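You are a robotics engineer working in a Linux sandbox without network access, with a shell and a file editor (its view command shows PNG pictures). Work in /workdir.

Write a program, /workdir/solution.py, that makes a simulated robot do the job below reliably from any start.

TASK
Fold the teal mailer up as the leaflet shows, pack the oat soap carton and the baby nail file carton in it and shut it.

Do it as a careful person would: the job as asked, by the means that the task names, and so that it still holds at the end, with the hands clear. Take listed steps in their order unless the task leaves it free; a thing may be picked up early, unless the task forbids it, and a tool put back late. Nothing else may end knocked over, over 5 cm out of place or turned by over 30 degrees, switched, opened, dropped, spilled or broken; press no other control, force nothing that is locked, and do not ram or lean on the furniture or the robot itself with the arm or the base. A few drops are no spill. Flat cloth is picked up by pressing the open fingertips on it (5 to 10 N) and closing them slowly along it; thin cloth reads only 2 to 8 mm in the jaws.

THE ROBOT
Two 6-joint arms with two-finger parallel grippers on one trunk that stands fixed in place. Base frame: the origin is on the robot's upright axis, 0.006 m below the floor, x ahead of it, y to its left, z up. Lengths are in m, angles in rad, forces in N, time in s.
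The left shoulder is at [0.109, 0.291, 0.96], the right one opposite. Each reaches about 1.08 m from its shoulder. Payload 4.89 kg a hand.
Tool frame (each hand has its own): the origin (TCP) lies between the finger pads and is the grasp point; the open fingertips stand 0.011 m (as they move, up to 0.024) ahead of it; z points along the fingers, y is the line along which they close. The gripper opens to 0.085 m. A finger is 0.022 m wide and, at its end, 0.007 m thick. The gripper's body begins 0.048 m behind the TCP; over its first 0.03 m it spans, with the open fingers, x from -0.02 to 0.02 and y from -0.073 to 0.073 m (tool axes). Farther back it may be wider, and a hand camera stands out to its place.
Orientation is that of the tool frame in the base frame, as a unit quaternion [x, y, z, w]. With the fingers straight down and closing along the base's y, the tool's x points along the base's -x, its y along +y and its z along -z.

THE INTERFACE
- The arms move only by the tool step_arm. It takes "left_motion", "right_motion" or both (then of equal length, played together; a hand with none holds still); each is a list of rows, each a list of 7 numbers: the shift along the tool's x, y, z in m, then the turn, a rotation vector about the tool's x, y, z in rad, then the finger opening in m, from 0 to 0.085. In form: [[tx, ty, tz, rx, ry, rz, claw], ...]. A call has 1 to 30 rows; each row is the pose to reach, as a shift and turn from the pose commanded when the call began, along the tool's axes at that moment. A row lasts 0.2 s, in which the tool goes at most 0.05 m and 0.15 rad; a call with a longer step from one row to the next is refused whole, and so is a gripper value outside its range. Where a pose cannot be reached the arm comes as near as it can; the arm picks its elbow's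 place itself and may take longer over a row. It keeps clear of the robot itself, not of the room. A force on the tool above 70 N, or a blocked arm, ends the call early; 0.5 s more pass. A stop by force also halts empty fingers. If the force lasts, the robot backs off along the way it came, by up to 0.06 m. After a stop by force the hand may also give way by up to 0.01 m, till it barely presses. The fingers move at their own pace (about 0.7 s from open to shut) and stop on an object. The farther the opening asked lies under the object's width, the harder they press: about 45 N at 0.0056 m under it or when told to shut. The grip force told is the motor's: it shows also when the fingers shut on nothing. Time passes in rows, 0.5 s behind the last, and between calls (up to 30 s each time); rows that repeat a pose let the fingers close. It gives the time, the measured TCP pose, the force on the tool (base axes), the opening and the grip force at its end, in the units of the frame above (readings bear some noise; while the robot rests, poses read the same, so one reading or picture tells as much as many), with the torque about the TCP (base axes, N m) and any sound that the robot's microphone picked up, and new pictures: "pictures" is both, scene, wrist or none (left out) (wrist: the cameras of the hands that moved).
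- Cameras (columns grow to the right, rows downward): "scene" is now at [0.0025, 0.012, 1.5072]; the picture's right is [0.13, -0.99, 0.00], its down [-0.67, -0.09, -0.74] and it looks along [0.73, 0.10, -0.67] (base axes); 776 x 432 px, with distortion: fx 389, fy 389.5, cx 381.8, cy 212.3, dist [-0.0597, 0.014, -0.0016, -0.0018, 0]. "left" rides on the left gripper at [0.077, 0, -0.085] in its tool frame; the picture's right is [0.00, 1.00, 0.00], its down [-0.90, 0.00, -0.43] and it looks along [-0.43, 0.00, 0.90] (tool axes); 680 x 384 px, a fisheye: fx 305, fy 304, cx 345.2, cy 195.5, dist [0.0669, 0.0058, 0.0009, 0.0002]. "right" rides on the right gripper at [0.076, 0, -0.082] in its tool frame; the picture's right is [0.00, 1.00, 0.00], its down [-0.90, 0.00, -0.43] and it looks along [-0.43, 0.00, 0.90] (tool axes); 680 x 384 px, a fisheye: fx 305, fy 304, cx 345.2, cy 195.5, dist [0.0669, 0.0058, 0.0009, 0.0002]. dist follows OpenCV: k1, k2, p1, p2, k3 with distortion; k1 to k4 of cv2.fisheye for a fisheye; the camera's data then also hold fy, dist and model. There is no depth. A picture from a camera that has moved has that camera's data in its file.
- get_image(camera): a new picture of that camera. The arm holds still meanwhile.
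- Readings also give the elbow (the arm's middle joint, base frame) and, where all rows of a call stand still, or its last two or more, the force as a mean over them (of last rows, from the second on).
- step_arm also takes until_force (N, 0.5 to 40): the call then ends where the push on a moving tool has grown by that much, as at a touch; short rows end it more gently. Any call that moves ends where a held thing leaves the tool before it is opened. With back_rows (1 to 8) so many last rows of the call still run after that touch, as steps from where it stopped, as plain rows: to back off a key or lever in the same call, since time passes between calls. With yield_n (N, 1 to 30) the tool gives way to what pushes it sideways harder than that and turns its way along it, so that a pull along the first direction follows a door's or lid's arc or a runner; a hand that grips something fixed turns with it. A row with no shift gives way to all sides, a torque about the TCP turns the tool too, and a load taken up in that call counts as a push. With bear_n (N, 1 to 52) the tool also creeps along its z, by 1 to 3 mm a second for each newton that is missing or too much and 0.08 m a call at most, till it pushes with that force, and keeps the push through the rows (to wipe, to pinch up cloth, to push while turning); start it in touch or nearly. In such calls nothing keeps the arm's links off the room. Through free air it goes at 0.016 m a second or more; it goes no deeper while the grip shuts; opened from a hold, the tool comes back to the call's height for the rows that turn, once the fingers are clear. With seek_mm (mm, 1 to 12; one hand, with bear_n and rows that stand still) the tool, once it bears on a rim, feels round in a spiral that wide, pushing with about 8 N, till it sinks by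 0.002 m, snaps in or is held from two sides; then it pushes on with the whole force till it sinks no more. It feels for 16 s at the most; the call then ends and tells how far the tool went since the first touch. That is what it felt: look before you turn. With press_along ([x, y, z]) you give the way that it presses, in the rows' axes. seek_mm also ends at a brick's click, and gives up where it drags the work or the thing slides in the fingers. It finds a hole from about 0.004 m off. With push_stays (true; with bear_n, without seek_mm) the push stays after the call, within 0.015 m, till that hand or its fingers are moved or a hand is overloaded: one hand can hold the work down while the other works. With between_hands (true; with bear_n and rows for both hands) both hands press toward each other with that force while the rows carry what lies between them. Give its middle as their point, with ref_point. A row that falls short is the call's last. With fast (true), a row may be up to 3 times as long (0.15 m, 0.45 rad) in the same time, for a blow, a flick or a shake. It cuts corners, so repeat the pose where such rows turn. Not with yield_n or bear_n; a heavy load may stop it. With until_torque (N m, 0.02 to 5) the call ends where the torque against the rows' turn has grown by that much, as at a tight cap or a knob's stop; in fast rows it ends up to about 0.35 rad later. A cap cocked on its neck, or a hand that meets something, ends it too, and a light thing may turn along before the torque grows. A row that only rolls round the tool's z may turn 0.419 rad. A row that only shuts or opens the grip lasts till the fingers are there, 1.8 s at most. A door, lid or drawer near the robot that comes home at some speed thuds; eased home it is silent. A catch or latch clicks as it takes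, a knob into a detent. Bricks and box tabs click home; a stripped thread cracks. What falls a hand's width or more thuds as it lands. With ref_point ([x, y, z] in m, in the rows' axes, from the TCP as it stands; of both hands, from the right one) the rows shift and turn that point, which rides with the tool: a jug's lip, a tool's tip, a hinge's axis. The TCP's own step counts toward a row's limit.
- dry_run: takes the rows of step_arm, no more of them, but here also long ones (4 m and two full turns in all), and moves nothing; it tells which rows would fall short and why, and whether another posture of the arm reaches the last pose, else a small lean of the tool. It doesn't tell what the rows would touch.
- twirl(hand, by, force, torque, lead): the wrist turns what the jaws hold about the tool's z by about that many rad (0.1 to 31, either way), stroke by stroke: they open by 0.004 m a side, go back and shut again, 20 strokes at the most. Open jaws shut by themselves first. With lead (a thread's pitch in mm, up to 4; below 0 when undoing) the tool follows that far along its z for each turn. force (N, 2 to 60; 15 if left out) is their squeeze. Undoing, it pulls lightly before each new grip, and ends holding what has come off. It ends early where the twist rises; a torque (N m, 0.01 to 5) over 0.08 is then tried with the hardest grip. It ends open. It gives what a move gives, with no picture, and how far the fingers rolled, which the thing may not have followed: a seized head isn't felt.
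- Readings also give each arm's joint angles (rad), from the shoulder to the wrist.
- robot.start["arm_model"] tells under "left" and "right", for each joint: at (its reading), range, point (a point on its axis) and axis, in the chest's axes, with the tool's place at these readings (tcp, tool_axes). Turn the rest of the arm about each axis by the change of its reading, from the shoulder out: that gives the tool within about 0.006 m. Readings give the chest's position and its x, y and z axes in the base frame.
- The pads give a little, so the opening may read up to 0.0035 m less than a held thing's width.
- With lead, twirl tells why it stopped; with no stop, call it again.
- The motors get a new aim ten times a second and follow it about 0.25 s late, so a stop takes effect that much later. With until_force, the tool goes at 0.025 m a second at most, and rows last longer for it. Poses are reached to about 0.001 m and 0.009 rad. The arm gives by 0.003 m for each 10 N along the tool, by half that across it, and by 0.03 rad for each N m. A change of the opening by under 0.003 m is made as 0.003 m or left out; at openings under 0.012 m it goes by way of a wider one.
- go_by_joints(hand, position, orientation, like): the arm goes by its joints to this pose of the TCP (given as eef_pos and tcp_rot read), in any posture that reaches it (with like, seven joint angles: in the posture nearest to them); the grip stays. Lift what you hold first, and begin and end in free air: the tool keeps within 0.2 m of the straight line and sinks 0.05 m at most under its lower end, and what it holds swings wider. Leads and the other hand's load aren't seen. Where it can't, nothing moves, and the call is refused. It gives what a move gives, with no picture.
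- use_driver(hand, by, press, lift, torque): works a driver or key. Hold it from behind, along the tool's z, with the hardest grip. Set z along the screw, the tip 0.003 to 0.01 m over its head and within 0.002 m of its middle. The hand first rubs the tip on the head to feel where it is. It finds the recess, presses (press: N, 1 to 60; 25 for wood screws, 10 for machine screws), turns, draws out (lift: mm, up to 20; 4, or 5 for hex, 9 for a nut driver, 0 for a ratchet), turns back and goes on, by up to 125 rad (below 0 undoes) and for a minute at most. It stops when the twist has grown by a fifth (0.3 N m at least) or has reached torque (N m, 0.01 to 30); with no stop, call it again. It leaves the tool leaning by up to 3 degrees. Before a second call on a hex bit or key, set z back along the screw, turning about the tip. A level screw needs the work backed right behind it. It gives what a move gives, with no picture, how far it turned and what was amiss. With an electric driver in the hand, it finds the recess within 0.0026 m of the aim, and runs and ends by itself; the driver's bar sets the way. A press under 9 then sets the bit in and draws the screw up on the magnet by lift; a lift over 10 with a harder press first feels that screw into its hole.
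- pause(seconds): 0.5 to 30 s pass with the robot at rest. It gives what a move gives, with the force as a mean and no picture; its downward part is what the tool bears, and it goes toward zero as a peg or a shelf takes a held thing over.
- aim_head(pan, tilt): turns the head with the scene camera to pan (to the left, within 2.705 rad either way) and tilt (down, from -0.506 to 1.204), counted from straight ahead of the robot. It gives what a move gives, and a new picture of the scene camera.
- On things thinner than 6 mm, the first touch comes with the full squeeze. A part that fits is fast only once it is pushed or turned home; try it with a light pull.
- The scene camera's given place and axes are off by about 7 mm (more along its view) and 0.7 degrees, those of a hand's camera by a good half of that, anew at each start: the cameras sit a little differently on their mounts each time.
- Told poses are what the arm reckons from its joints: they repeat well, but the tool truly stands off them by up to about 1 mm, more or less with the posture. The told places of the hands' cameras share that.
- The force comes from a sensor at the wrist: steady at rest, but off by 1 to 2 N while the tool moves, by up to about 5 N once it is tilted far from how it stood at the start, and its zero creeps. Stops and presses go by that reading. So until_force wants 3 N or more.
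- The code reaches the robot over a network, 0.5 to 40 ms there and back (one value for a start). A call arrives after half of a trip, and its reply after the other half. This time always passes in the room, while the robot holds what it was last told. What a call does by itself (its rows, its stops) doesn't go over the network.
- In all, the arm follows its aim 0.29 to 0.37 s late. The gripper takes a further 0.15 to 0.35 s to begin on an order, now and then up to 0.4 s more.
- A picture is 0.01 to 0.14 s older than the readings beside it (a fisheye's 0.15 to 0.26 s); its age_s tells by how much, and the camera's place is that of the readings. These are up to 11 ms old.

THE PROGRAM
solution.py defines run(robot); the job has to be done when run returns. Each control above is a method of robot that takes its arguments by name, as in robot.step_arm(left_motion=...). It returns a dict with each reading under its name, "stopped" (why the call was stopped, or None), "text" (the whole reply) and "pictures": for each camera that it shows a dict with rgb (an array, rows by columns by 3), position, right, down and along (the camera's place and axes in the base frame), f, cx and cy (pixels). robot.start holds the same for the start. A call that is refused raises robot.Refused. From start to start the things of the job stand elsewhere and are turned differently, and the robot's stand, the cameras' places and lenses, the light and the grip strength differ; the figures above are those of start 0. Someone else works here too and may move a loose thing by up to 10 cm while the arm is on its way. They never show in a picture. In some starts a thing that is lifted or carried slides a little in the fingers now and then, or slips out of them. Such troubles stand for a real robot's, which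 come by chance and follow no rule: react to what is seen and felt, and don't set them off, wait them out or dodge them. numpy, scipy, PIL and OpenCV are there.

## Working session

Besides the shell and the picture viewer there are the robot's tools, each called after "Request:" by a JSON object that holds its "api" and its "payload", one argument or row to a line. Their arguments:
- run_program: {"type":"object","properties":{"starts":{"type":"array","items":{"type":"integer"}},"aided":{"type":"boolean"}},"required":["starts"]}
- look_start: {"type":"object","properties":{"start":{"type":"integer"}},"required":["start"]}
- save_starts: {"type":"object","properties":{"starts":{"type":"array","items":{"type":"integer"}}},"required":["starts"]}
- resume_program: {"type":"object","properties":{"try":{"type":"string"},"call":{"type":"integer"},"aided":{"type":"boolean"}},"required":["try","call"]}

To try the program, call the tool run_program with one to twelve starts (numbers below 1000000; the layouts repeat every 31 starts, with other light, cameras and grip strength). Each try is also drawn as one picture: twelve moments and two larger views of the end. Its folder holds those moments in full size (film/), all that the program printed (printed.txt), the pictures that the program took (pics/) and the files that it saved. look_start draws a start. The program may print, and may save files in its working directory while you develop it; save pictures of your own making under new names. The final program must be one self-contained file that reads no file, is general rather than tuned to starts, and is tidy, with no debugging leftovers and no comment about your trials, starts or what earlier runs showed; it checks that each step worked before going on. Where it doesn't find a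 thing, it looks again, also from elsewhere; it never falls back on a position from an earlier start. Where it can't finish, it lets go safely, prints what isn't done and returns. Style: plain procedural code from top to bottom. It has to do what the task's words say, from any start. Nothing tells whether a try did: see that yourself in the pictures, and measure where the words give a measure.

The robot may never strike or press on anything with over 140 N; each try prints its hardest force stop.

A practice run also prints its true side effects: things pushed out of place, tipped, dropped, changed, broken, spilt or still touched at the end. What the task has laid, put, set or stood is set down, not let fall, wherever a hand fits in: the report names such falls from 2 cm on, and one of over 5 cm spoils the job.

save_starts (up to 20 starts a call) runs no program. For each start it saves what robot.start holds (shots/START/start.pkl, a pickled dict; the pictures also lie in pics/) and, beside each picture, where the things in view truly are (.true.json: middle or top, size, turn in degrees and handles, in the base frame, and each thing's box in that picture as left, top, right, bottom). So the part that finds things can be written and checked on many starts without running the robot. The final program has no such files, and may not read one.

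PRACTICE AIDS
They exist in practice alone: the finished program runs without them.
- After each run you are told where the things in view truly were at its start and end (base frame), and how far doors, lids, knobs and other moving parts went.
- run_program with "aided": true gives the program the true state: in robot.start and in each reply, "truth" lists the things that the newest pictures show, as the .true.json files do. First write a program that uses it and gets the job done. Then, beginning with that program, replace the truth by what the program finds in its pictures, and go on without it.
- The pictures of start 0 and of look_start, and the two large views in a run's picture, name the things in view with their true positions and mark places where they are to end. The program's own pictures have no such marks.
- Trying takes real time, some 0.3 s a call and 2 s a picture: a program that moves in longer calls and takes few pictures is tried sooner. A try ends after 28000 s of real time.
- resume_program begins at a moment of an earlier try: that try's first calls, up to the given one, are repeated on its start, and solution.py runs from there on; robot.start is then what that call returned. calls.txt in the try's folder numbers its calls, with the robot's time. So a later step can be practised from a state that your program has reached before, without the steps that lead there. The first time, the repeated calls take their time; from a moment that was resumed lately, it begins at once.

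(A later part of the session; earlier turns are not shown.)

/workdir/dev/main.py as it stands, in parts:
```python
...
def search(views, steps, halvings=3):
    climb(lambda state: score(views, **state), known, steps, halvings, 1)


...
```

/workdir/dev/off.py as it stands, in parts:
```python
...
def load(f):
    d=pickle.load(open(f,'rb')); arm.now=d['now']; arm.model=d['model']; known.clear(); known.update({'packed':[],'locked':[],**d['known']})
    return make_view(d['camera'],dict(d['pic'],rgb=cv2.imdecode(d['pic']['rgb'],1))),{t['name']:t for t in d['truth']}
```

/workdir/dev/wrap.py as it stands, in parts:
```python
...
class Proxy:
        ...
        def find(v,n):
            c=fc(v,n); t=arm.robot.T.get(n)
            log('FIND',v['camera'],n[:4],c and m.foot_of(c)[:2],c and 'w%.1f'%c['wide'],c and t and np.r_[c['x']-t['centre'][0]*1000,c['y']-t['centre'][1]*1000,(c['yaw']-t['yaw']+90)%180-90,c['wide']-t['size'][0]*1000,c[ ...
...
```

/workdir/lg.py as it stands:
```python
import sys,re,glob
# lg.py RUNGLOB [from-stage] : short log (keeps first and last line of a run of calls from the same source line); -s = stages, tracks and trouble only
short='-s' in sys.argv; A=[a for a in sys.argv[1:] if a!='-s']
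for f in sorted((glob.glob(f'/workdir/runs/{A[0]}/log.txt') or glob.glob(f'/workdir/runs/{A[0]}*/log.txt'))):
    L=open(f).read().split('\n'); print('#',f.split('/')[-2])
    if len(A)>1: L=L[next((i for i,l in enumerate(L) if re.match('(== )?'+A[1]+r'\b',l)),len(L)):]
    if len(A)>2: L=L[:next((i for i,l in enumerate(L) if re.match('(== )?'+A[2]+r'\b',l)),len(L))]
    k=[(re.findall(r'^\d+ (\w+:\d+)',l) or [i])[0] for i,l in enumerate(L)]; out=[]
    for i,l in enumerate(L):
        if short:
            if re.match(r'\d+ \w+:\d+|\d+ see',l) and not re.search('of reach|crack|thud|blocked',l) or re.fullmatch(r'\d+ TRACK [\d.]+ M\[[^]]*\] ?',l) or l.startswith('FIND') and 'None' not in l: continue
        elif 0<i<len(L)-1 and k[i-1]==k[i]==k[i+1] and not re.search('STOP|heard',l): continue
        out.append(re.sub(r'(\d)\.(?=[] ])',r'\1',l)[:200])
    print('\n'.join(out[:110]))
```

```bash
cd /workdir && python3 lg.py 070_start103 home | cut -c1-170 | head -70; python3 lg.py 070_start122 home | cut -c1-170
```

```text
# 070_start103
== home @329 t=605 real=860
330 let_wing_go:1336 l[-121 -45.5 110.1] F[1.8 -3.4 -1.9] g13.9/0.1 M[-0.8 0.2 1.3 -0.1 0 ] lw=87
331 shut_lid:1424 l[-200 -80.1 180.5] F[-1.1 -0.5 0.4] g84.0/0.1 
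333 TRACK 0.05 M[-1.2 -0.7 1.3 0.2 0 ]
334 shut_lid:1431 l[0.4 -6.4 165.8] F[-0.8 -0 0.6] g57.1/0.0 
335 shut_lid:1432 l[10.5 -14.2 139.4] F[-2.2 -0.6 2.7] g57.1/0.7 M[-0.1 -1.6 1.3 0.2 0 ] tuck=73
336 let_wing_go:1336 r[121 -45.7 109.1] F[1.4 -2 -0 ] g13.9/0.1 M[-0.2 -0.7 1.3 0.2 0 ] rw=87
337 pin_mailer:1395 r[157.4 0.3 114.3] F[-0.5 -0.7 -1.2] g72.5/0.0 
339 TRACK 0.07 M[1.2 -1.1 1.3 0.2 0 ] tuck 59/73 rw 94/87
340 hold_down:615 r[97.5 -0.3 74.2] F[-1.3 0.2 -1 ] g72.5/0.0 M[2.1 -0 1.3 0.2 0 ]
341 hold_down:616 r[97.2 0.6 66.9] F[-0.1 -0 0.1] g72.5/0.6 STOP 
342 hold_down:618 r[96.2 1.4 65.5] F[0.8 -4.3 29.1] g79.2/21.1 tuck=70
343 steer_tuck_flap_in:1403 l[10.9 -16.6 136.6] F[0.2 -0.7 2.3] g54.4/1.4 tuck=79
345 steer_tuck_flap_in:1403 l[10.3 -20.1 119.8] F[-2 -0.5 2.5] g44.4/2.5 STOP stopped in row 4 (right hand): the held thing left the tool M[-6.9 13.4 1.3 -1.8 0 ] soap[25
349 steer_tuck_flap_in:1403 l[9.8 -31 85.1] F[0.5 -1.3 0.2] g38.4/0.2 M[-8.2 31.3 1.3 0.2 0 ] soap[23.1 28.6 14.8 0.2 0 ] file[-45.9 25.5 12.8 0.2 0 ] tuck=66 lid=73
350 steer_tuck_flap_in:1406 l[10.5 -47.3 90.4] F[-0.1 -0.4 1.8] g60.0/0.1 M[-7.7 24.3 1.3 0.2 0 ] soap[23.5 23.6 14.8 0.2 0 ] file[-45.4 19.6 12.8 0.2 0 ] tuck=54 lid=77
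351 shut_lid:1439 l[10.2 -49.3 64 ] F[-0.3 1.2 6.5] g62.8/1.9 M[-9.4 7.2 1.3 -2.8 0 ] soap[22.9 4.5 14.8 -1.8 0 ] file[-46.4 5.4 12.8 -2.8 0 ] tuck=38 front=91 lid=87 lw=
352 lift_off:630 l[9.9 -50 82.9] F[-0.8 -0.8 1.4] g60.7/0.1 tuck=43 lid=80
353 withdraw:638 l[-199.9 -79.9 179.8] F[-0.9 -0.5 0.7] g84.4/0.1 M[-10.3 6.1 1.3 -2.8 0 ] lid=60
354 lift_off:630 r[96.7 0.4 45.1] F[-0.6 -0.6 -0.8] g72.5/0.1 M[-10.3 6.1 1.3 -1.8 0 ]
355 lift_off:630 r[96 1.4 85.4] F[-0.9 -0.3 -0.8] g72.5/0.0 M[-11.4 7 1.3 -1.8 0 ]
356 withdraw:638 r[200.5 -80.2 180.2] F[-1.1 -1 -1 ] g84.4/0.0 
357 lid_is_shut:1414 l[-199.7 20.4 49.5] F[-1.2 -0.6 0.6] g84.4/0.0 
360 TRACK 0.07 M[1.7 -0.5 1.3 0.5 0 ] tuck 49/43
361 lid_is_shut:1418 l[-200.4 -79.6 180 ] F[-1.5 -0.9 0.3] g84.4/0.0 
363 TRACK 0.04 M[-1.5 -0.3 1.3 0.2 0 ]
364 shut_lid:1431 l[0 -43.4 130.2] F[-0.9 0.3 0.1] g56.4/0.0 
365 shut_lid:1432 l[9.9 -38.5 102.8] F[-0.9 -0.8 1.5] g56.9/0.5 soap[34 5.6 14.8 2.2 0 ] file[-34.9 1.1 12.8 1.2 0 ] tuck=55 lid=65
366 pin_mailer:1395 r[157.7 0.5 113.7] F[-0.6 -0.5 -0.9] g72.5/0.1 
368 TRACK 0.05 M[-1.6 -6.8 1.3 -1.4 0 ] tuck 42/55
369 hold_down:615 r[97.1 -0.1 73.9] F[-0.9 0.1 -0.7] g72.5/0.2 
370 hold_down:616 r[96.9 0.3 67 ] F[-0.6 0.5 0.9] g72.5/0.1 STOP 
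371 hold_down:618 r[95.7 1.1 65.7] F[-0.1 -3.7 29.4] g78.0/21.6 
372 steer_tuck_flap_in:1403 l[10.7 -41.9 91.5] F[-0.9 -1.7 0.8] g54.0/0.4 tuck=75 lid=69
374 steer_tuck_flap_in:1403 l[10.4 -33.9 86.7] F[0.3 -1.5 0.2] g43.2/0.2 STOP stopped in row 2 (right hand): the held thing left the tool soap[25.3 20.5 14.8 -7.4 0 ] fil
378 steer_tuck_flap_in:1403 l[10 -31.1 85.4] F[0.7 -1.9 -0.1] g39.1/0.2 
379 steer_tuck_flap_in:1406 l[9.9 -47.4 90.8] F[-1.4 -0.1 1 ] g60.0/0.5 tuck=54 lid=78
380 shut_lid:1439 l[10.1 -48.4 59.4] F[0.2 0 6.1] g63.6/1.6 soap[21.1 10.1 25.8 -6.4 17 ] file[-48.3 25.5 25.8 -6.4 17 ] tuck=37 lid=87
381 lift_off:630 l[9.6 -49.7 77.2] F[-0.5 -1 1.1] g60.4/0.7 soap[22.1 23.2 14.8 -3.4 0 ] file[-48.1 34.6 12.8 -3.4 0 ] tuck=46 lid=83
382 withdraw:638 l[-200.5 -80.1 179.9] F[-0.8 -0.6 0.5] g84.4/0.1 soap[21.1 35.2 14.8 -2.4 0 ] file[-49 45.5 12.8 -2.4 0 ] lid=61
383 lift_off:630 r[97.1 0.1 45.5] F[-0.4 -0.5 -0.8] g72.5/0.1 
384 lift_off:630 r[95.4 0.9 85.4] F[-0.3 -0.6 -0.8] g72.5/0.1 
385 withdraw:638 r[199.6 -80.6 179.6] F[-1.3 -0.9 -1.1] g84.4/0.2 
386 lid_is_shut:1414 l[-200.3 20.2 49.6] F[-1.2 -0.4 0.9] g84.4/0.0 
388 see M[-12.4 52.5 1.3 -2.4 0 ]
389 TRACK 0.08 M[1.3 -0.3 1.3 0 0 ] lid 73/61 tuck 93/46
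390 lid_is_shut:1418 l[-200.1 -79 180.7] F[-0.9 -0.6 0.7] g84.4/0.0 
392 TRACK 0.05 M[-1.3 -1.1 1.3 0.1 0 ] tuck 51/46
393 shut_lid:1431 l[-0.2 -45.1 127.7] F[-0.6 -0.5 -0.1] g57.6/0.0 
394 shut_lid:1432 l[10.6 -39.7 100.1] F[-0.5 -1.2 1.1] g57.6/0.5 M[0.9 5.2 1.3 2.1 0 ] soap[36 -9.6 14.8 2.1 0 ] file[-35.1 -5.3 12.8 2.1 0 ] tuck=55 lid=67
395 pin_mailer:1395 r[157 -0 113.5] F[-0.6 -0.4 -0.9] g72.5/0.0 
397 TRACK 0.04 M[1.5 -0.7 1.3 0.2 0 ]
398 hold_down:615 r[97.5 -0.1 73.4] F[-0.8 -0.2 -0.3] g72.5/0.1 M[1.4 0.3 1.3 0.2 0 ]
399 hold_down:616 r[97.6 0.4 66.8] F[-0.2 -0.1 0.6] g72.7/0.2 STOP 
400 hold_down:618 r[96.9 0.9 64.8] F[0.3 -3.5 28.3] g79.2/22.4 rw=89
401 steer_tuck_flap_in:1403 l[10.3 -43.1 88.2] F[-2 -2.7 0.9] g54.8/1.6 M[0.5 -0.8 1.3 -0.8 0 ] tuck=74 lid=71
402 steer_tuck_flap_in:1403 l[10.6 -38.3 84.9] F[-0.1 -1 0 ] g49.9/0.1 STOP stopped in row 2 (right hand): the held thing left the tool M[-7.3 18.6 1.3 -0.8 0 ] soap[30.4
407 steer_tuck_flap_in:1403 l[10.3 -31.2 83.4] F[0.4 -1.7 -0.5] g39.1/0.4 tuck=59
408 steer_tuck_flap_in:1406 l[10.1 -47.8 90.3] F[-0.4 -0.6 1.5] g60.7/0.1 M[-8.4 31.5 1.3 0.2 0 ] tuck=54 lid=78
409 shut_lid:1439 l[9.8 -47.4 54.4] F[0.2 -0.4 5.2] g63.6/1.6 M[-11.3 8.2 1.3 -4.8 0 ] soap[25.5 -10.6 14.8 -5.8 0 ] file[-47.2 4.9 12.8 -5.8 0 ] tuck=40 lid=87
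410 lift_off:630 l[9.8 -48.6 71.8] F[-0.8 -0.9 1.4] g61.2/0.1 M[-11 15.2 1.3 -3.8 0 ] soap[26.8 -2.4 14.8 -3.8 0 ] file[-45.7 11.1 12.8 -3.8 0 ] tuck=43
411 withdraw:638 l[-200.5 -79.4 179.8] F[-0.7 -0.7 0.4] g84.4/0.1 M[-11.2 17.2 1.3 -2.8 0 ] lid=61
412 lift_off:630 r[97.2 -0.2 44.9] F[-0.8 -0.7 -1 ] g72.5/0.1 
413 lift_off:630 r[96.6 1 86.7] F[-0.4 -0.6 -0.8] g72.5/0.1 
414 withdraw:638 r[199.8 -80.3 179.7] F[-1.2 -1 -1.2] g84.4/0.0 
415 lid_is_shut:1414 l[-200 20.3 49.8] F[-0.9 -0.8 1.1] g84.4/0.1 
418 TRACK 0.12 M[1.8 -1.3 1.3 0.4 0 ] tuck 98/43
419 lid_is_shut:1418 l[-199.9 -79.7 180.4] F[-1.3 -0.9 0.5] g84.4/0.2 
FAILED home Trouble('the lid is not shut with its flaps inside')
# 070_start122
== home @312 t=594 real=842
313 let_wing_go:1336 l[-121.1 -45.6 109.5] F[-0.6 -5.2 -4.4] g14.0/0.0 M[-0.6 0.3 0.4 -0.4 0 ] lw=87
314 shut_lid:1424 l[-200.1 -80.3 180.3] F[2.8 0.1 -0.6] g84.0/0.0 
316 TRACK 0.06 M[-1.7 -0.8 0.4 -0.2 0 ]
317 shut_lid:1431 l[0.2 -7.6 165.6] F[2.8 1.4 -0.4] g56.8/0.0 
318 shut_lid:1432 l[10.1 -14.1 139.3] F[2.4 0.7 2 ] g57.1/0.4 tuck=72
319 let_wing_go:1336 r[119.3 -46.4 109.5] F[-1.2 -2.3 -5 ] g14.0/0.0 rw=87
320 pin_mailer:1395 r[157.8 0.2 114.4] F[-0.2 -1.2 -0.9] g72.8/0.0 lt=93
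322 TRACK 0.05 M[0.8 -0.5 0.4 -0.1 0 ] tuck 59/72 rw 93/87
323 hold_down:615 r[97.6 -0.1 73.5] F[-0.3 -0.5 -0.9] g72.8/0.0 
324 hold_down:616 r[97.8 -0.1 65.7] F[0.3 -0.4 0.9] g72.8/0.3 STOP 
325 hold_down:618 r[98.5 1.2 45.6] F[3.5 -2.3 18.7] g78.4/1.2 
FAILED home Trouble('the right hand does not bear on the mailer')
```

```bash
cd /workdir && for r in 101 106 111 120 121 123 129; do echo "# $r"; sed -n '/== home/,$p' runs/070_start$r/log.txt | grep -E 'hold_down|steer|shut_lid' | cut -c1-150; done
```

```text
# 101
339 shut_lid:1424 l[-199.7 -80. 180.4] F[-0.2 0.3 0.9] g84.4/0.1 
342 shut_lid:1431 l[0.4 -7.8 166. ] F[-0.4 0.7 0.6] g57.7/0.2 
343 shut_lid:1432 l[9.7 -14. 139.4] F[-1.6 0.3 2.9] g57.7/0.8 tuck=72
348 hold_down:615 r[97.7 0.5 73.6] F[-0.4 0.1 -0.1] g72.2/0.0 
349 hold_down:616 r[97.1 0.6 67.6] F[0.2 -0. 1.3] g72.2/0.2 STOP 
350 hold_down:618 r[96.2 1.2 66.5] F[1.4 -4.3 31.1] g75.1/19.8 tuck=70
351 steer_tuck_flap_in:1403 l[10.5 -16. 136.9] F[-0.4 -0.5 2.2] g54.8/0.7 tuck=78
352 steer_tuck_flap_in:1403 l[10.2 -17.8 130.3] F[-0.6 -1.3 4.1] g50.0/1.0 tuck=91 lid=40
353 steer_tuck_flap_in:1403 l[10.4 -20.7 121.2] F[0.2 -1.4 4.2] g44.0/1.9 tuck=105 lid=45
354 steer_tuck_flap_in:1403 l[10.3 -22.8 110.3] F[-0.2 -1.4 4.7] g37.7/1.6 rw=89 tuck=119 lid=49
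355 steer_tuck_flap_in:1403 l[10.2 -27.6 97.2] F[0.2 -1.2 1.7] g36.3/0.6 STOP stopped in row 5 (left hand): the held thing left the tool tuck=122 lid=
356 steer_tuck_flap_in:1403 l[10.2 -27.1 96.7] F[-0. -1.2 1.9] g36.3/1.1 
357 steer_tuck_flap_in:1403 l[9.9 -31.7 86.7] F[-0. -0.1 3.4] g38.9/2.6 tuck=118 lid=65
358 steer_tuck_flap_in:1406 l[9.9 -46.6 93.2] F[-0.7 2.6 4.6] g60.7/2.1 tuck=103 lid=70
359 shut_lid:1439 l[9.9 -49. 67.1] F[-0.6 2.1 10.4] g61.1/2.7 tuck=88 lid=91 lw=89
# 106
324 shut_lid:1424 l[-200.1 -80.3 180.4] F[0.1 0. 0.5] g84.0/0.1 M[-0.5 -0.5 1.5 -0.3 0. ]
327 shut_lid:1431 l[-0.2 -7.3 166.1] F[0.3 0.4 -0.2] g56.7/0.0 
328 shut_lid:1432 l[10.5 -13.4 140.4] F[-1.1 0.5 3.4] g57.0/0.5 M[0.3 -2.8 1.5 1. 0. ] soap[31.8 3. 14. 1. 0. ] tuck=72
333 hold_down:615 r[97.5 -0.3 74.1] F[-0.2 1.2 0.9] g72.1/0.0 
334 hold_down:616 r[97.8 0.5 66.8] F[0.6 1.7 1.7] g72.1/0.6 STOP 
335 hold_down:618 r[96.5 0.7 65.8] F[2.4 -2.7 30.6] g75.9/20.2 M[1.9 -1.1 1.5 -0.4 0. ] tuck=69
336 steer_tuck_flap_in:1403 l[11.1 -15.5 136.7] F[1.5 -1.1 1.7] g53.9/0.6 tuck=78 lid=37
337 steer_tuck_flap_in:1403 l[10.4 -18. 130.3] F[1.7 -0. 3. ] g50.4/0.7 tuck=89 lid=40
338 steer_tuck_flap_in:1403 l[10.3 -20.8 121.1] F[0.3 -2.1 4.1] g43.7/1.6 tuck=104 lid=45
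339 steer_tuck_flap_in:1403 l[10.1 -23.2 110.3] F[-0.3 -0.7 4.2] g37.1/1.4 tuck=118 lid=50
340 steer_tuck_flap_in:1403 l[10.3 -27.7 98.7] F[-1.6 -1.2 3.8] g37.1/2.5 rw=90 lid=58
341 steer_tuck_flap_in:1403 l[10.2 -32.2 88.9] F[-1.1 -1.5 4.6] g38.1/4.4 lid=64
342 steer_tuck_flap_in:1406 l[10.1 -47.2 93.1] F[-0.8 3.3 3.3] g60.9/2.0 M[1.9 -0.1 1.5 -0.4 0. ] tuck=103 lid=71
343 shut_lid:1439 l[10.4 -49.1 66.7] F[1.3 1.8 7.8] g61.2/2.3 tuck=88 lid=91 lw=89
# 111
320 shut_lid:1424 l[-200.2 -79.4 179.2] F[1. -0.6 0.4] g84.0/0.1 
323 shut_lid:1431 l[0.2 -7.6 165.5] F[0.7 -0. 0.1] g57.0/0.0 
324 shut_lid:1432 l[10. -14.4 139.7] F[-0.5 0.4 2.8] g57.0/0.9 M[-1.6 -1.9 1.2 -0.2 0. ] tuck=71
329 hold_down:615 r[97.1 0.6 73.7] F[-0.3 1. -0.2] g71.7/0.0 
330 hold_down:616 r[97.3 0.3 66.3] F[0.1 0.7 1.1] g72.1/0.0 STOP 
331 hold_down:618 r[96.4 1.4 65.3] F[1.8 -3.9 30.8] g75.2/20.4 
332 steer_tuck_flap_in:1403 l[10.2 -16.5 137. ] F[0.3 -0.5 1.5] g54.2/0.5 tuck=77
333 steer_tuck_flap_in:1403 l[10.1 -19. 130. ] F[1.6 -1.4 2.9] g49.7/0.9 tuck=89 lid=40
334 steer_tuck_flap_in:1403 l[10.1 -21.7 121.2] F[0.4 -1.8 3.7] g43.7/1.2 M[1.5 -0.4 1.2 -0.1 0. ] tuck=103 lid=45
335 steer_tuck_flap_in:1403 l[10.2 -23.4 109.9] F[-0.1 -1.1 4.7] g37.1/1.2 tuck=118 lid=50
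336 steer_tuck_flap_in:1403 l[10.2 -28.9 98.3] F[-0.7 -3. 4.7] g37.1/0.9 lid=58
337 steer_tuck_flap_in:1403 l[10.2 -32.8 89.2] F[-0.5 -2.2 4.9] g38.1/4.6 lid=64
338 steer_tuck_flap_in:1406 l[10.3 -47.8 93. ] F[0.2 3. 3.3] g60.5/2.0 tuck=103 lid=71
339 shut_lid:1439 l[10.2 -50.6 67.7] F[1.2 0.5 8.2] g60.5/2.1 tuck=88 lid=91 lw=89
# 120
330 shut_lid:1424 l[-200.3 -79.4 180.2] F[0.3 0.1 -0.3] g84.4/0.0 M[-0.7 -2. 2.3 -0.2 0. ]
333 shut_lid:1431 l[0.2 -8.8 164.9] F[0.1 0.8 -0. ] g56.4/0.0 
334 shut_lid:1432 l[10.4 -15.2 138.8] F[-1.6 0.5 3.4] g56.9/0.9 tuck=73
339 hold_down:615 r[97.4 0. 73.8] F[-0.6 -0.4 -0.1] g72.0/0.0 
340 hold_down:616 r[97.5 0.4 67.7] F[-0.4 -1.1 1.1] g72.0/0.6 STOP 
341 hold_down:618 r[97.3 0.9 66.9] F[0.6 -6.3 33.7] g73.2/19.7 
342 steer_tuck_flap_in:1403 l[10.6 -16.7 136.7] F[1.6 0.2 1.9] g53.6/0.6 tuck=79
343 steer_tuck_flap_in:1403 l[9.7 -18.5 130.3] F[0.6 0. 3. ] g49.6/1.3 tuck=90 lid=39
344 steer_tuck_flap_in:1403 l[9.7 -21.3 121.3] F[0.8 -1. 3.8] g42.8/1.3 tuck=104 lid=44
345 steer_tuck_flap_in:1403 l[9.8 -24.6 109.5] F[0.1 -1.9 3. ] g37.2/0.6 tuck=116 lid=51
346 steer_tuck_flap_in:1403 l[9.7 -28.5 99.4] F[1.4 -1.5 3. ] g37.6/1.6 lid=58
347 steer_tuck_flap_in:1403 l[9.8 -32.6 89.1] F[-0.4 -1.8 4.6] g37.9/4.0 lid=65
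348 steer_tuck_flap_in:1406 l[9.7 -47.1 94.6] F[0.7 4.4 4.3] g60.0/3.1 tuck=103 lid=70
349 shut_lid:1439 l[9.9 -50.4 67.9] F[-0. 1.8 8.6] g60.0/2.5 tuck=88 lid=91
# 121
330 shut_lid:1424 l[-200.5 -79.5 180.3] F[-0.1 -0.2 0.9] g84.0/0.1 
333 shut_lid:1431 l[-0.1 -8.4 165.1] F[0.4 0.9 0.3] g57.1/0.1 
334 shut_lid:1432 l[10.2 -15.1 138.9] F[-1.5 1.1 3.2] g57.1/0.5 tuck=71
339 hold_down:615 r[97.2 0.2 73.8] F[-0.4 0.9 0.8] g72.0/0.1 
340 hold_down:616 r[97.2 0.2 66.3] F[-0.1 1.3 1.5] g72.5/0.1 STOP 
341 hold_down:618 r[96.9 1.2 65.1] F[0.3 -4.6 34.2] g77.7/19.3 tuck=69
342 steer_tuck_flap_in:1403 l[10.4 -16.7 136.9] F[2.5 0.4 2.2] g54.4/0.6 tuck=78
343 steer_tuck_flap_in:1403 l[10.1 -18.9 130.1] F[0.7 0. 4. ] g49.6/0.3 tuck=90 lid=39
344 steer_tuck_flap_in:1403 l[10.4 -21.6 121. ] F[-0.6 -1.6 4.9] g44.1/1.0 tuck=104 lid=44
345 steer_tuck_flap_in:1403 l[9.9 -23.5 110.6] F[0.4 -2.4 6.7] g38.0/1.5 tuck=119 lid=48
346 steer_tuck_flap_in:1403 l[9.8 -29.6 97.9] F[-0.7 -4. 2.8] g36.3/0.6 STOP stopped in row 5 (left hand): the held thing left the tool lid=59
347 steer_tuck_flap_in:1403 l[9.9 -27. 96.7] F[-0.6 -3.9 3.6] g35.9/0.3 tuck=124
348 steer_tuck_flap_in:1403 l[10.2 -30.5 88.1] F[-0.6 -2.6 6. ] g39.7/4.1 tuck=120 lid=63
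349 steer_tuck_flap_in:1406 l[10.1 -44.9 93.9] F[-0.1 4.3 6.4] g61.5/3.0 tuck=104 lid=68
350 shut_lid:1439 l[10.3 -47.9 66.7] F[-0.9 1.8 9.2] g61.5/2.5 lid=91 tuck=88 lt=93
# 123
329 shut_lid:1424 l[-200.2 -79.7 180.3] F[0.6 -0.2 0.8] g84.5/0.1 
332 shut_lid:1431 l[0.2 -7.2 166. ] F[0.4 0.5 0.3] g57.5/0.0 
333 shut_lid:1432 l[10.1 -14.3 139.3] F[-1.5 1.2 3.4] g57.5/0.6 M[-0.1 -2.8 -0.1 0.7 0. ] tuck=71
338 hold_down:615 r[97.3 0.2 73.5] F[-0.5 -0.9 0.8] g71.6/0.2 M[0.4 -0.5 -0.1 -0.2 0. ]
339 hold_down:616 r[97.5 -0. 65.1] F[-0.1 0.1 2.1] g72.1/0.5 STOP M[1.4 -0.4 -0.1 -0.2 0. ] tuck=69
340 hold_down:618 r[96. 1.1 64.1] F[2.8 -4.6 30.3] g74.0/18.3 M[0.4 -0.5 -0.1 -0.2 0. ] tuck=67
341 steer_tuck_flap_in:1403 l[10.7 -16.1 137. ] F[2.3 -0.1 2.4] g54.3/0.3 tuck=73 lid=38
342 steer_tuck_flap_in:1403 l[10.5 -18.3 130.1] F[1.1 -1.4 3.3] g49.7/1.3 tuck=86 lid=41
343 steer_tuck_flap_in:1403 l[10.4 -21. 120.9] F[-0.3 -2.9 3.1] g44.0/1.7 M[0.3 0.5 -0.1 -0.2 0. ] tuck=100 lid=47
344 steer_tuck_flap_in:1403 l[10.1 -23.4 109.4] F[-1.9 -3.6 2.5] g36.7/1.7 M[0.2 2.5 -0.1 -0.2 0. ] soap[28.6 10.9 13.4 -0.2 0. ] file[-39.5 8.2 11.4 
345 steer_tuck_flap_in:1403 l[10.1 -28.4 97.7] F[-0.7 -3.5 1.7] g36.7/1.5 lid=63
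346 steer_tuck_flap_in:1403 l[10.2 -32.7 87.8] F[-0.4 -2.4 1.2] g36.7/1.0 tuck=110 lid=69
347 steer_tuck_flap_in:1406 l[10.5 -47.8 91.8] F[-1. 2. 0.9] g59.9/1.6 tuck=102 lid=72
348 shut_lid:1439 l[10.5 -49.9 66.1] F[0.9 -0. 7.2] g60.5/2.1 tuck=88 lid=91 lw=89
# 129
331 shut_lid:1424 l[-200. -79.9 180.1] F[4.2 -2.2 0.8] g84.0/0.1 M[0.4 1.9 0.4 0.1 0. ]
334 shut_lid:1431 l[0.7 -7. 166.5] F[3.6 -0.3 1.1] g57.2/0.0 
335 shut_lid:1432 l[9.8 -14.1 140.2] F[1.7 0.3 3.4] g57.2/0.8 M[0.1 -1.5 0.4 1.3 0. ] tuck=71
340 hold_down:615 r[97.3 0.2 73.6] F[-0.2 0.2 0.5] g72.0/0.0 
341 hold_down:616 r[97.1 0.4 65.1] F[0.3 -1. 2.1] g72.0/0.0 STOP 
342 hold_down:618 r[96.7 0.9 63.8] F[0.4 -4. 30. ] g78.4/21.0 tuck=68
343 steer_tuck_flap_in:1403 l[10.8 -16.6 137. ] F[5.6 -1.6 3.1] g54.3/0.7 tuck=74 lid=38
344 steer_tuck_flap_in:1403 l[10.3 -18.7 130.2] F[3.4 -2.2 3.6] g49.7/1.2 tuck=86 lid=41
345 steer_tuck_flap_in:1403 l[10.2 -21.9 120.8] F[2.4 -3.7 3.4] g43.9/1.3 tuck=100 lid=46
346 steer_tuck_flap_in:1403 l[10.2 -24.2 109.8] F[1.4 -5.5 2.8] g37.6/1.6 tuck=116 lid=53
347 steer_tuck_flap_in:1403 l[10. -28.8 98. ] F[1.4 -5.4 1.9] g37.2/1.0 lid=61
348 steer_tuck_flap_in:1403 l[10. -33.8 88.1] F[0.7 -5.7 0.5] g37.2/1.2 M[1.7 0.4 0.4 -0.6 0. ] tuck=113 lid=68
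349 steer_tuck_flap_in:1406 l[10.1 -48.3 92.3] F[2.7 0.6 2.6] g60.5/1.1 M[1.7 0.4 0.4 0.4 0. ] tuck=103 lid=71
350 shut_lid:1439 l[10. -50.1 66.4] F[3.6 -1.8 6.2] g60.5/1.0 tuck=88 lid=91 lw=89
```

```bash
cd /workdir && grep -nE '^==|tray|soap|FIND|FAILED' runs/070_start124/log.txt | cut -c1-220 | head -40; sed -n '1,/== walls/p' runs/070_start124/log.txt | cut -c1-200; cat lay.py; ls runs/070_start124 | head -20; ls runs/070_start124/film
```

```text
1:== place @0 t=0 real=0
13:== walls @23 t=41 real=49
54:70 fold_front_wall:904 r[64.3 -32.6 31.2] F[-3.6 -5.5 7.9] g0.0/29.7 M[0.7 9.2 2. 6.7 0. ] soap[231.4 263.7 15.5 -73.3 0. ] file[260.3 168.2 14.5 -73.3 0. ] front=114 back=64
88:== sides @114 t=214 real=324
195:== pack @229 t=417 real=629
197:FIND right oat [255.6 225.1] w44.0 [2.4 1. 0.3 -3. -1.5]
199:FIND right baby [275.7 126.7] w42.8 [1.8 0.5 0.3 -1.2 0.2]
201:FIND right baby [275.4 126.8] w42.8 [1.9 0.8 0.3 -1.2 0.2]
204:FIND left baby [277.2 126.2] w43.8 [1.6 -1.1 0.1 -0.2 -0.2]
230:FIND left baby [-32.4 12.5] w46.2 [1.7 1.1 0.1 2.2 1. ]
233:FIND right oat [259.1 216.4] w44.0 [2.1 0.5 0.2 -3. -1.5]
234:FAILED pack Trouble('the oat soap carton is out of reach')
== place @0 t=0 real=0
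1 survey:676 
3 slide_blank:773 l[-116.2 -81.6 141. ] F[-1.4 0.8 -0.3] g85.3/0.1 r[117.2 81.2 144. ] F[0.2 0.8 1.1] g85.3/0.1 M[-1.6 -10.9 -3.7 0.5 0. ]
6 slide_blank:782 l[-133.7 -81.7 22.9] F[-1.5 0.6 -0.3] g44.3/0.1 r[133.7 81.7 24.5] F[0.6 0.7 0.1] g44.3/0.1 M[0.2 3.2 -2.8 0.3 0. ]
7 slide_blank:785 l[-133.5 -81.7 0.6] F[-1.1 0.2 0.2] g44.3/0.1 STOP 
8 slide_blank:785 r[133.8 81.9 3.3] F[1.2 0. 1.3] g44.3/0.6 STOP 
9 slide_blank:787 l[7.5 -144.1 123.7] F[-0.6 -0.1 0.3] g44.3/0.1 r[182.8 102.4 124.8] F[0.8 0.7 0. ] g44.3/0.1 M[93.6 -18.8 -2.8 23.3 0. ]
10 survey:676 l[-131. -394.1 298.6] F[-0.2 -0.2 -0. ] g84.4/0.1 r[919.9 -6.1 298.4] F[0.3 -0. 0.3] g84.4/0.2 
12 lay_blank_ready:803 l[-129.7 -19.8 190.4] F[-0.1 0.7 -0.3] g84.4/0.1 r[129.3 -20.3 188.8] F[0.3 0.6 0.1] g84.4/0.1 M[1. 3.9 -3.6 0.3 0. ]
15 lay_blank_ready:803 l[-169.5 30.3 160.6] F[-0.6 0.6 -0. ] g84.4/0.1 r[170.2 29.7 159.8] F[0.8 0.4 0.1] g84.4/0.2 
18 lay_blank_ready:803 l[-169.7 -40. 110. ] F[-0.9 0.7 -0.5] g84.4/0.0 r[170.3 -40.1 109.7] F[0.6 0.8 0.1] g84.4/0.0 
21 lay_blank_ready:803 l[-199.8 -80. 180.5] F[-0.7 1.1 -0.6] g84.4/0.1 r[200.2 -80.1 179.7] F[1.5 0.9 0.4] g84.4/0.1 
== walls @23 t=41 real=49
from dev.off import *
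S=pickle.load(open('dev/survey.pkl','rb'))
def placed(s):
    st,T=shot(s); k,e,tray,_=S[s]; tr=truth(T); d=np.array([tr['x']-k['x'],tr['y']-k['y']])
    known.update(tr); known['edge']=(e[0]+d,e[1]); t=T.get('gift tray')
    known['tray']=np.float32(tray+d) if t is None else cv2.boxPoints((tuple(np.array(t['centre'][:2])*1000),(215,145),t['yaw']))
    w,dd,h=93.3,56.5,63
    outline = [[*p, 0] for panel in pattern(known).values() for p in panel[3]]+[[w + 2 * h + 30, y, 0] for y in (-25, 0, 25)]
    work = [(LEFT, [-w, 2 * dd + h + 10, 30], turn('y', -8) * DOWN), (LEFT, [-45, 18, 100], DOWN), (RIGHT, [w, 0, 100], DOWN)]
    known.update(best_place(outline,work,[dd+38])); return T
def sing(hand,t):
    o,mid,i=wrist_points(hand,*t[:2]); return np.degrees(np.arccos(abs(unit(mid-i)@t[1].apply(UP))))
def boxed():
    known['locked']=[h for h in HINGES[4:] if 'wing' not in h]; known.update(dict.fromkeys(known['locked'],90),front=88,back=88,lid=-25); known['left wing']=30
def true_carton(T,n):
    t=T[n]; return dict(x=t['centre'][0]*1000,y=t['centre'][1]*1000,z=known['z']+3,yaw=t['yaw'],wide=t['size'][0]*1000,long=t['size'][1]*1000,high=t['size'][2]*1000)
def joints(hand,t):
    o,mid,i=wrist_points(hand,*t[:2]); n=unit(mid-i)*SIDE[hand]; f=np.cross(n,UP); e=i-shoulder(hand); D=np.linalg.norm(e)
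    q2=np.arctan2(e@f,e[2])-np.arccos(np.clip((425**2+D*D-392**2)/(2*425*D),-1,1)); q3=np.pi-np.arccos(np.clip((425**2+392**2-D*D)/(2*425*392),-1,1))
    a=o-mid; return np.array([q2,q3,q2+q3+np.arctan2(a[2],a@f)])
calls.txt
film
film.png
log.txt
pics
printed.txt
s000.pkl
s023.pkl
s114.pkl
s229.pkl
solution.py
v002.pkl
v004.pkl
v005.pkl
v011.pkl
v013.pkl
v014.pkl
v016.pkl
v017.pkl
v019.pkl
00_0s.png
01_33s.png
02_56s.png
03_85s.png
04_123s.png
05_171s.png
06_200s.png
07_257s.png
08_343s.png
09_417s.png
10_464s.png
11_490s.png
```

View /workdir/runs/070_start124/film.png

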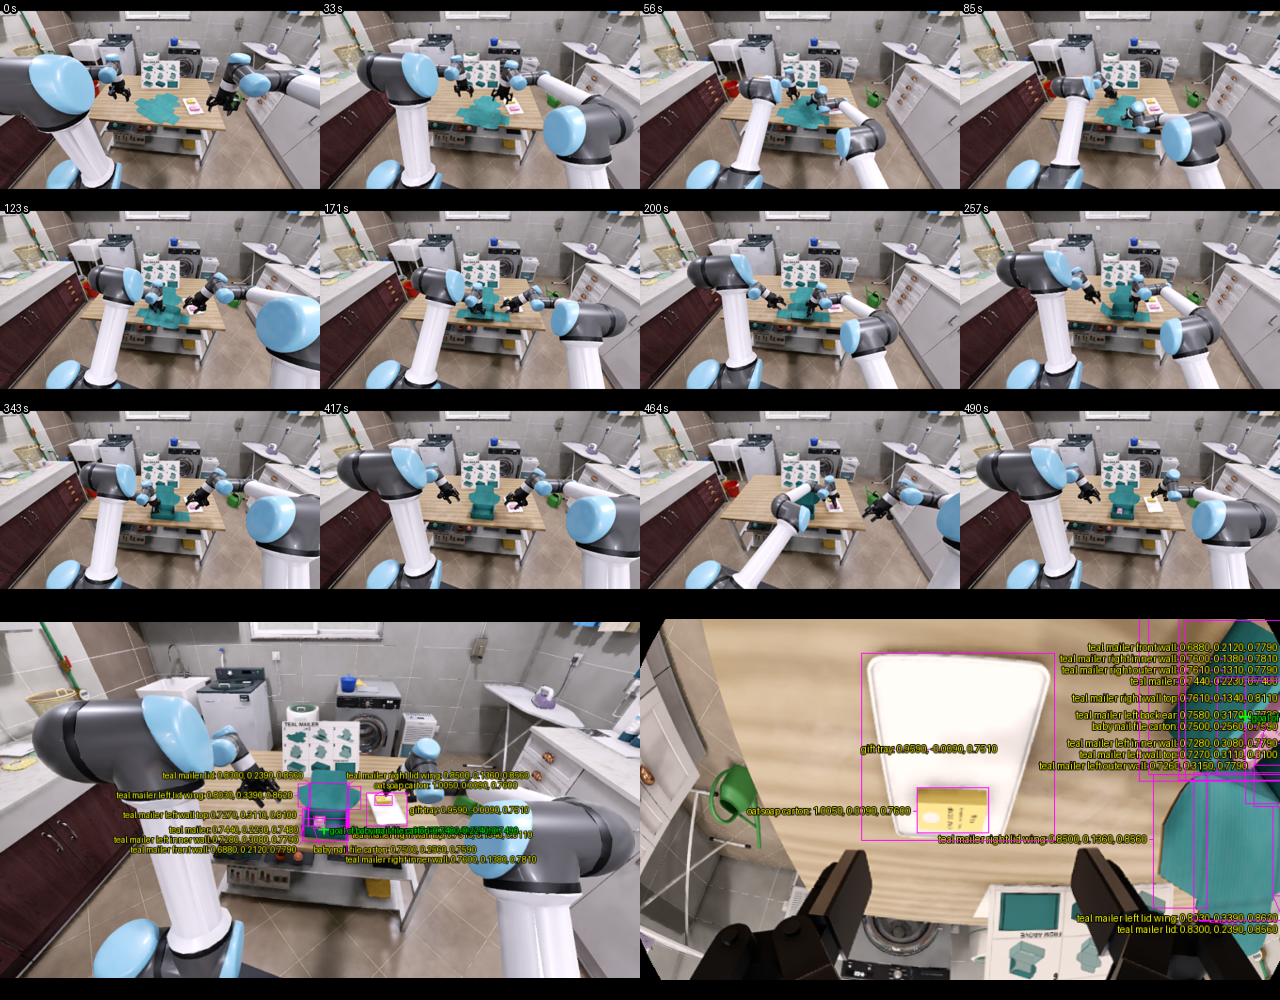

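```bash
cd /workdir && cat > tt.py <<'E'
import sys,glob,pickle,numpy as np
# tt.py RUN : true places of mailer / tray over the stored views
last={}
for f in sorted(glob.glob(f'/workdir/runs/{sys.argv[1]}/v*.pkl')):
    v=pickle.load(open(f,'rb')); o=[]
    for t in v['truth']:
        if t['name']=='teal mailer' or 'tray' in t['name'] or 'soap' in t['name']:
            e=np.r_[np.array(t['centre'][:2])*1000,t['yaw']]
            if t['name'] not in last or abs(e-last[t['name']]).max()>2: last[t['name']]=e; o.append(f"{t['name']} {e.round()}")
    if o: print(f[-7:-4],*o)
E
python3 tt.py 070_start124; sed -n '/== walls/,/== sides/p' runs/070_start124/log.txt | sed -n '30,50p' | cut -c1-200
```

```text
002 teal mailer [ 777.  300. -110.] oat soap carton [ 978.   12. -155.]
011 teal mailer [724. 220. -87.]
027 gift tray [ 932.   -9. -155.]
073 teal mailer [733. 220. -79.] oat soap carton [1005.    9. -159.]
175 teal mailer [737. 220. -80.]
181 teal mailer [740. 221. -80.]
231 gift tray [ 959.   -9. -159.]
238 teal mailer [744. 221. -79.]
55 fold_back_wall:886 l[-94.7 86.2 113.6] F[-1.6 -0.5 -10.6] g3.2/41.5 M[0.3 -0.6 2. 1.2 0. ] back=79 lid=-28
56 fold_back_wall:887 l[-198.8 -80.2 179.7] F[-1.3 1.5 -0.5] g84.0/0.1 back=66
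57 lift_off:630 r[45.8 -29.2 19. ] F[-0.5 -1. 1.9] g60.1/0.0 STOP stopped in row 3 (right hand): the held thing left the tool M[1.2 -2.7 2. 1.2 0. ]
58 lift_off:630 r[44.6 -29.1 44.9] F[-0.5 -0.8 1.8] g60.1/0.1 
59 withdraw:638 r[200.5 -79.7 179.7] F[2. 1.4 0.1] g84.0/0.1 lw=29
62 TRACK 0.01 M[0.8 0.8 2. -0.2 0. ]
63 hold_down:615 l[-44. 17.8 18.2] F[-0.5 0.4 -0. ] g40.7/0.1 
64 hold_down:616 l[-43.6 17.4 4.6] F[-0.5 0.1 1. ] g40.7/0.0 STOP 
65 hold_down:618 l[-44.2 19.9 3.1] F[-1.3 -4.5 31.6] g43.3/10.0 M[2. 2.7 2. -0.2 0. ]
67 TRACK 0.01 M[1. 0.2 2. -0.3 0. ]
68 fold_front_wall:903 r[101.4 -149.4 98.1] F[-1.2 -1.1 2.9] g0.0/30.1 STOP stopped in row 6 (left hand): the held thing left the tool 
69 fold_front_wall:903 r[64.8 -120.8 -22.2] F[-3.1 -1.8 3.9] g0.0/29.8 
70 fold_front_wall:904 r[64.3 -32.6 31.2] F[-3.6 -5.5 7.9] g0.0/29.7 M[0.7 9.2 2. 6.7 0. ] soap[231.4 263.7 15.5 -73.3 0. ] file[260.3 168.2 14.5 -73.3 0. ] front=114 back=64
71 fold_front_wall:904 r[64.3 -32.5 31. ] F[-3.5 -5.2 7.6] g0.0/29.4 
72 fold_front_wall:905 r[199.9 -79.5 179.3] F[1.8 1.2 0.1] g84.0/0.0 M[0.6 8.2 2. 6.7 0. ] front=65
75 TRACK 0.04 M[0.9 -0.3 2. -0.3 0. ]
76 fold_ear:922 r[134.2 -91. 21.4] F[2.2 2.4 0.8] g0.0/37.7 
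77 fold_ear:923 r[60.4 -36.6 38.7] F[2.8 2.5 1.3] g0.0/37.9 rfe=144 front=60
78 fold_ear:923 r[60.4 -36.6 38.7] F[2.7 2.5 1.4] g0.0/38.0 
79 fold_ear:924 r[163. 0. 75.] F[2.6 1.9 0.7] g60.1/0.1 rfe=83
82 TRACK 0.03 M[1.2 -0.1 2. -0.3 0. ]
```

```bash
cd /workdir && python3 - <<'E'
import pickle,glob,re
for n in (66,67,73,80):
    v=pickle.load(open(f'runs/070_start124/v{n:03d}.pkl','rb'))['now']; print(n,v['left_force'],v['left_eef_pos'],v['left_finger_gap'],v['left_finger_force'])
# stops told for the hand that was not moved
for f in sorted(glob.glob('runs/0[5-7]*/log.txt')):
    for l in open(f):
        m=re.search(r'\((left|right) hand\): the held',l)
        if m and f' {m[1][0]}[' not in l: print(f.split('/')[1],l[:60],l[l.find('left the tool')+13:][:60].strip())
E
echo; for f in runs/0[5-7]*/log.txt; do echo -n "$(echo $f | cut -d/ -f2) "; grep -m3 -E 'fold_front_wall' $f | grep -oE 'M\[[^]]*\]|front=[0-9]+' | tr '\n' ' '; echo; done | grep front | tail -40; sed -n 66,72p runs/070_start124/calls.txt | cut -c1-300
```

```text
66 [-4.1, 1.0, 33.2] [0.7387, 0.2662, 0.7693] 0.0433 10.0
67 [-4.1, 1.0, 33.2] [0.7387, 0.2662, 0.7693] 0.0433 10.0
73 [1.0, 0.1, 11.9] [0.7379, 0.2661, 0.7437] 0.0664 15.9
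80 [-0.2, 1.6, 12.0] [0.7379, 0.2658, 0.7437] 0.0664 15.9
053_start27 179 hold_down:604 r[40.1 0.9 7.7] F[2.1 -5.9 23.6] g29.1/0.0 M[-2.4 0.6 1. -0.2 0. ] lt=50
053_start27 180 hold_down:604 r[40. 1.2 7.6] F[1. -0.2 4.1] g29.1/0.2 ST lt=46 li=127
055_start5 151 hold_down:613 r[39.8 1.1 6.6] F[2.4 -3.8 14.3] g30.0/0.0 M[-1.9 0.6 0.6 0.4 0. ] lt=48 li=126 back=88 front=84
056_start6 67 fold_ear:903 r[108.4 -43.2 40.4] F[0.5 -1.2 -1.7] g0.0/35 rfe=69 front=75
056_start6 69 fold_ear:904 r[163.5 0.2 75.8] F[0.6 -0.5 -2.1] g60.9/0.1 rfe=82
056_start6 74 fold_ear:902 r[133.3 90.5 22.5] F[-0.6 0.1 -1.9] g0.0/26. 
056_start6 76 fold_ear:903 r[131.8 65.4 32.2] F[0.9 0.7 -2.5] g0.0/26.5 rbe=21 back=72
056_start6 156 hold_down:613 r[40. -0.1 5.6] F[1.2 -0.1 1.5] g29.9/0.1  M[-2.5 -1. -0.2 0.3 0. ] lt=49 li=124 back=84 front=84
058_start2 332 steer_tuck_flap_in:1397 l[-9.3 -14. 137.2] F[-1.3 6.7 3. M[-1. -6.9 0.3 3.3 0. ] soap[-36.7 -2.8 13.8 4.3 0. ] file[
058_start4 340 steer_tuck_flap_in:1397 l[-10.5 -17.2 129.1] F[0.8 0.4 2 M[-5.5 6.5 1.6 1.3 0. ] soap[24.6 15.1 15.1 2.3 0. ] file[-
070_start103 345 steer_tuck_flap_in:1403 l[10.3 -20.1 119.8] F[-2. -0.5 2 M[-6.9 13.4 1.3 -1.8 0. ] soap[25.3 12.7 14.8 -0.8 0. ] fil
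070_start103 374 steer_tuck_flap_in:1403 l[10.4 -33.9 86.7] F[0.3 -1.5 0. soap[25.3 20.5 14.8 -7.4 0. ] file[-44.4 26.8 12.8 -8.4 0.
070_start103 402 steer_tuck_flap_in:1403 l[10.6 -38.3 84.9] F[-0.1 -1. 0. M[-7.3 18.6 1.3 -0.8 0. ] soap[30.4 1.9 14.8 -0.8 0. ] file
070_start124 68 fold_front_wall:903 r[101.4 -149.4 98.1] F[-1.2 -1.1 2.9] 
070_start124 84 fold_ear:923 r[109. 46.9 41.7] F[3.6 3.4 1.2] g0.0/38.1 S rbe=70 back=71
070_start124 86 fold_ear:924 r[102.4 42.1 43.4] F[2.5 2.5 1.1] g0.0/38.4  rbe=84
070_start124 87 fold_ear:924 r[100.7 39.3 43.4] F[2.9 2.3 1. ] g0.0/37.8  

055_start16 M[0.3 3. 0.1 0.5 0. ] front=127 
055_start27 M[0.4 0.8 0.7 -0.4 0. ] M[0.6 1.7 0.7 0.6 0. ] front=130 
055_start30 front=132 
055_start44 M[-0.1 0.8 -0.4 -0. 0. ] M[0. 1.8 -0.4 1. 0. ] front=129 
055_start5 M[0.4 3.5 0.6 1.1 0. ] front=129 
056_start11 M[0.6 2.9 0.9 0.7 0. ] front=128 
056_start12 M[1.1 2.2 0.8 0.5 0. ] front=130 
056_start14 M[-0.8 4.3 0.9 0.5 0. ] front=128 
056_start28 M[0.1 3.9 0.4 1. 0. ] front=128 
056_start3 M[-0.3 4.6 0.8 1.3 0. ] front=127 
056_start31 M[1.3 3.6 2.7 0.4 0. ] front=129 
056_start4 M[0.9 1.5 1.3 0.5 0. ] front=130 
056_start6 M[2.4 3.4 -0.2 2.9 0. ] front=125 
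056_start7 M[0.7 3.9 2.5 0.4 0. ] front=129 
056_start8 M[1.3 2.2 0.5 0.8 0. ] front=132 
056_start9 M[-0.3 3.3 0. 0.4 0. ] front=128 
058_start15 M[0.1 4.4 1.5 0.5 0. ] front=127 
058_start17 M[1.3 3. 0.5 0.8 0. ] front=129 
058_start19 M[0.8 1. 0.6 1. 0. ] front=130 
058_start2 M[0.2 1.6 0.3 0.4 0. ] front=130 
058_start20 M[0.8 0.2 0.7 -0.3 0. ] front=132 
058_start21 M[-0.6 0.1 0.9 -0.6 0. ] M[-0.5 4.1 0.9 0.4 0. ] front=128 
058_start3 M[0.6 3.5 0.8 0.8 0. ] front=128 
058_start31 M[1.8 3.8 2.8 1. 0. ] front=129 
058_start4 M[1.2 2.7 1.6 1.2 0. ] front=130 
058_start9 M[0.2 3.6 0.5 0.8 0. ] front=128 
063_start23 M[1. 3.3 1.2 1. 0. ] front=128 
063_start26 M[0.1 2.8 2.2 0.8 0. ] front=129 
063_start29 M[1.3 2.2 -0. 0.2 0. ] front=130 
063_start54 M[-0.5 1.1 1.5 -0.3 0. ] M[-0.2 3.1 1.5 0.7 0. ] front=129 
070_start101 M[1.1 2. 0.8 0.5 0. ] front=129 
070_start103 M[0.5 3.4 1.3 0.7 0. ] front=130 
070_start106 M[0.8 3.3 1.5 0.3 0. ] front=129 
070_start111 M[0. 2.8 1.2 1. 0. ] front=129 
070_start120 front=133 
070_start121 front=133 
070_start122 M[1.3 2.8 0.4 1.3 0. ] front=129 
070_start123 M[-1.4 4.2 -0.1 0.6 0. ] front=126 
070_start124 M[0.7 9.2 2. 6.7 0. ] front=114 
070_start129 M[0.1 4.5 0.4 1.2 0. ] front=126 
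66 122.8 s get_image
67 122.9 s get_image
68 125.3 s step_arm
69 128.0 s step_arm
70 134.6 s step_arm
71 136.8 s step_arm
72 140.9 s step_arm
```

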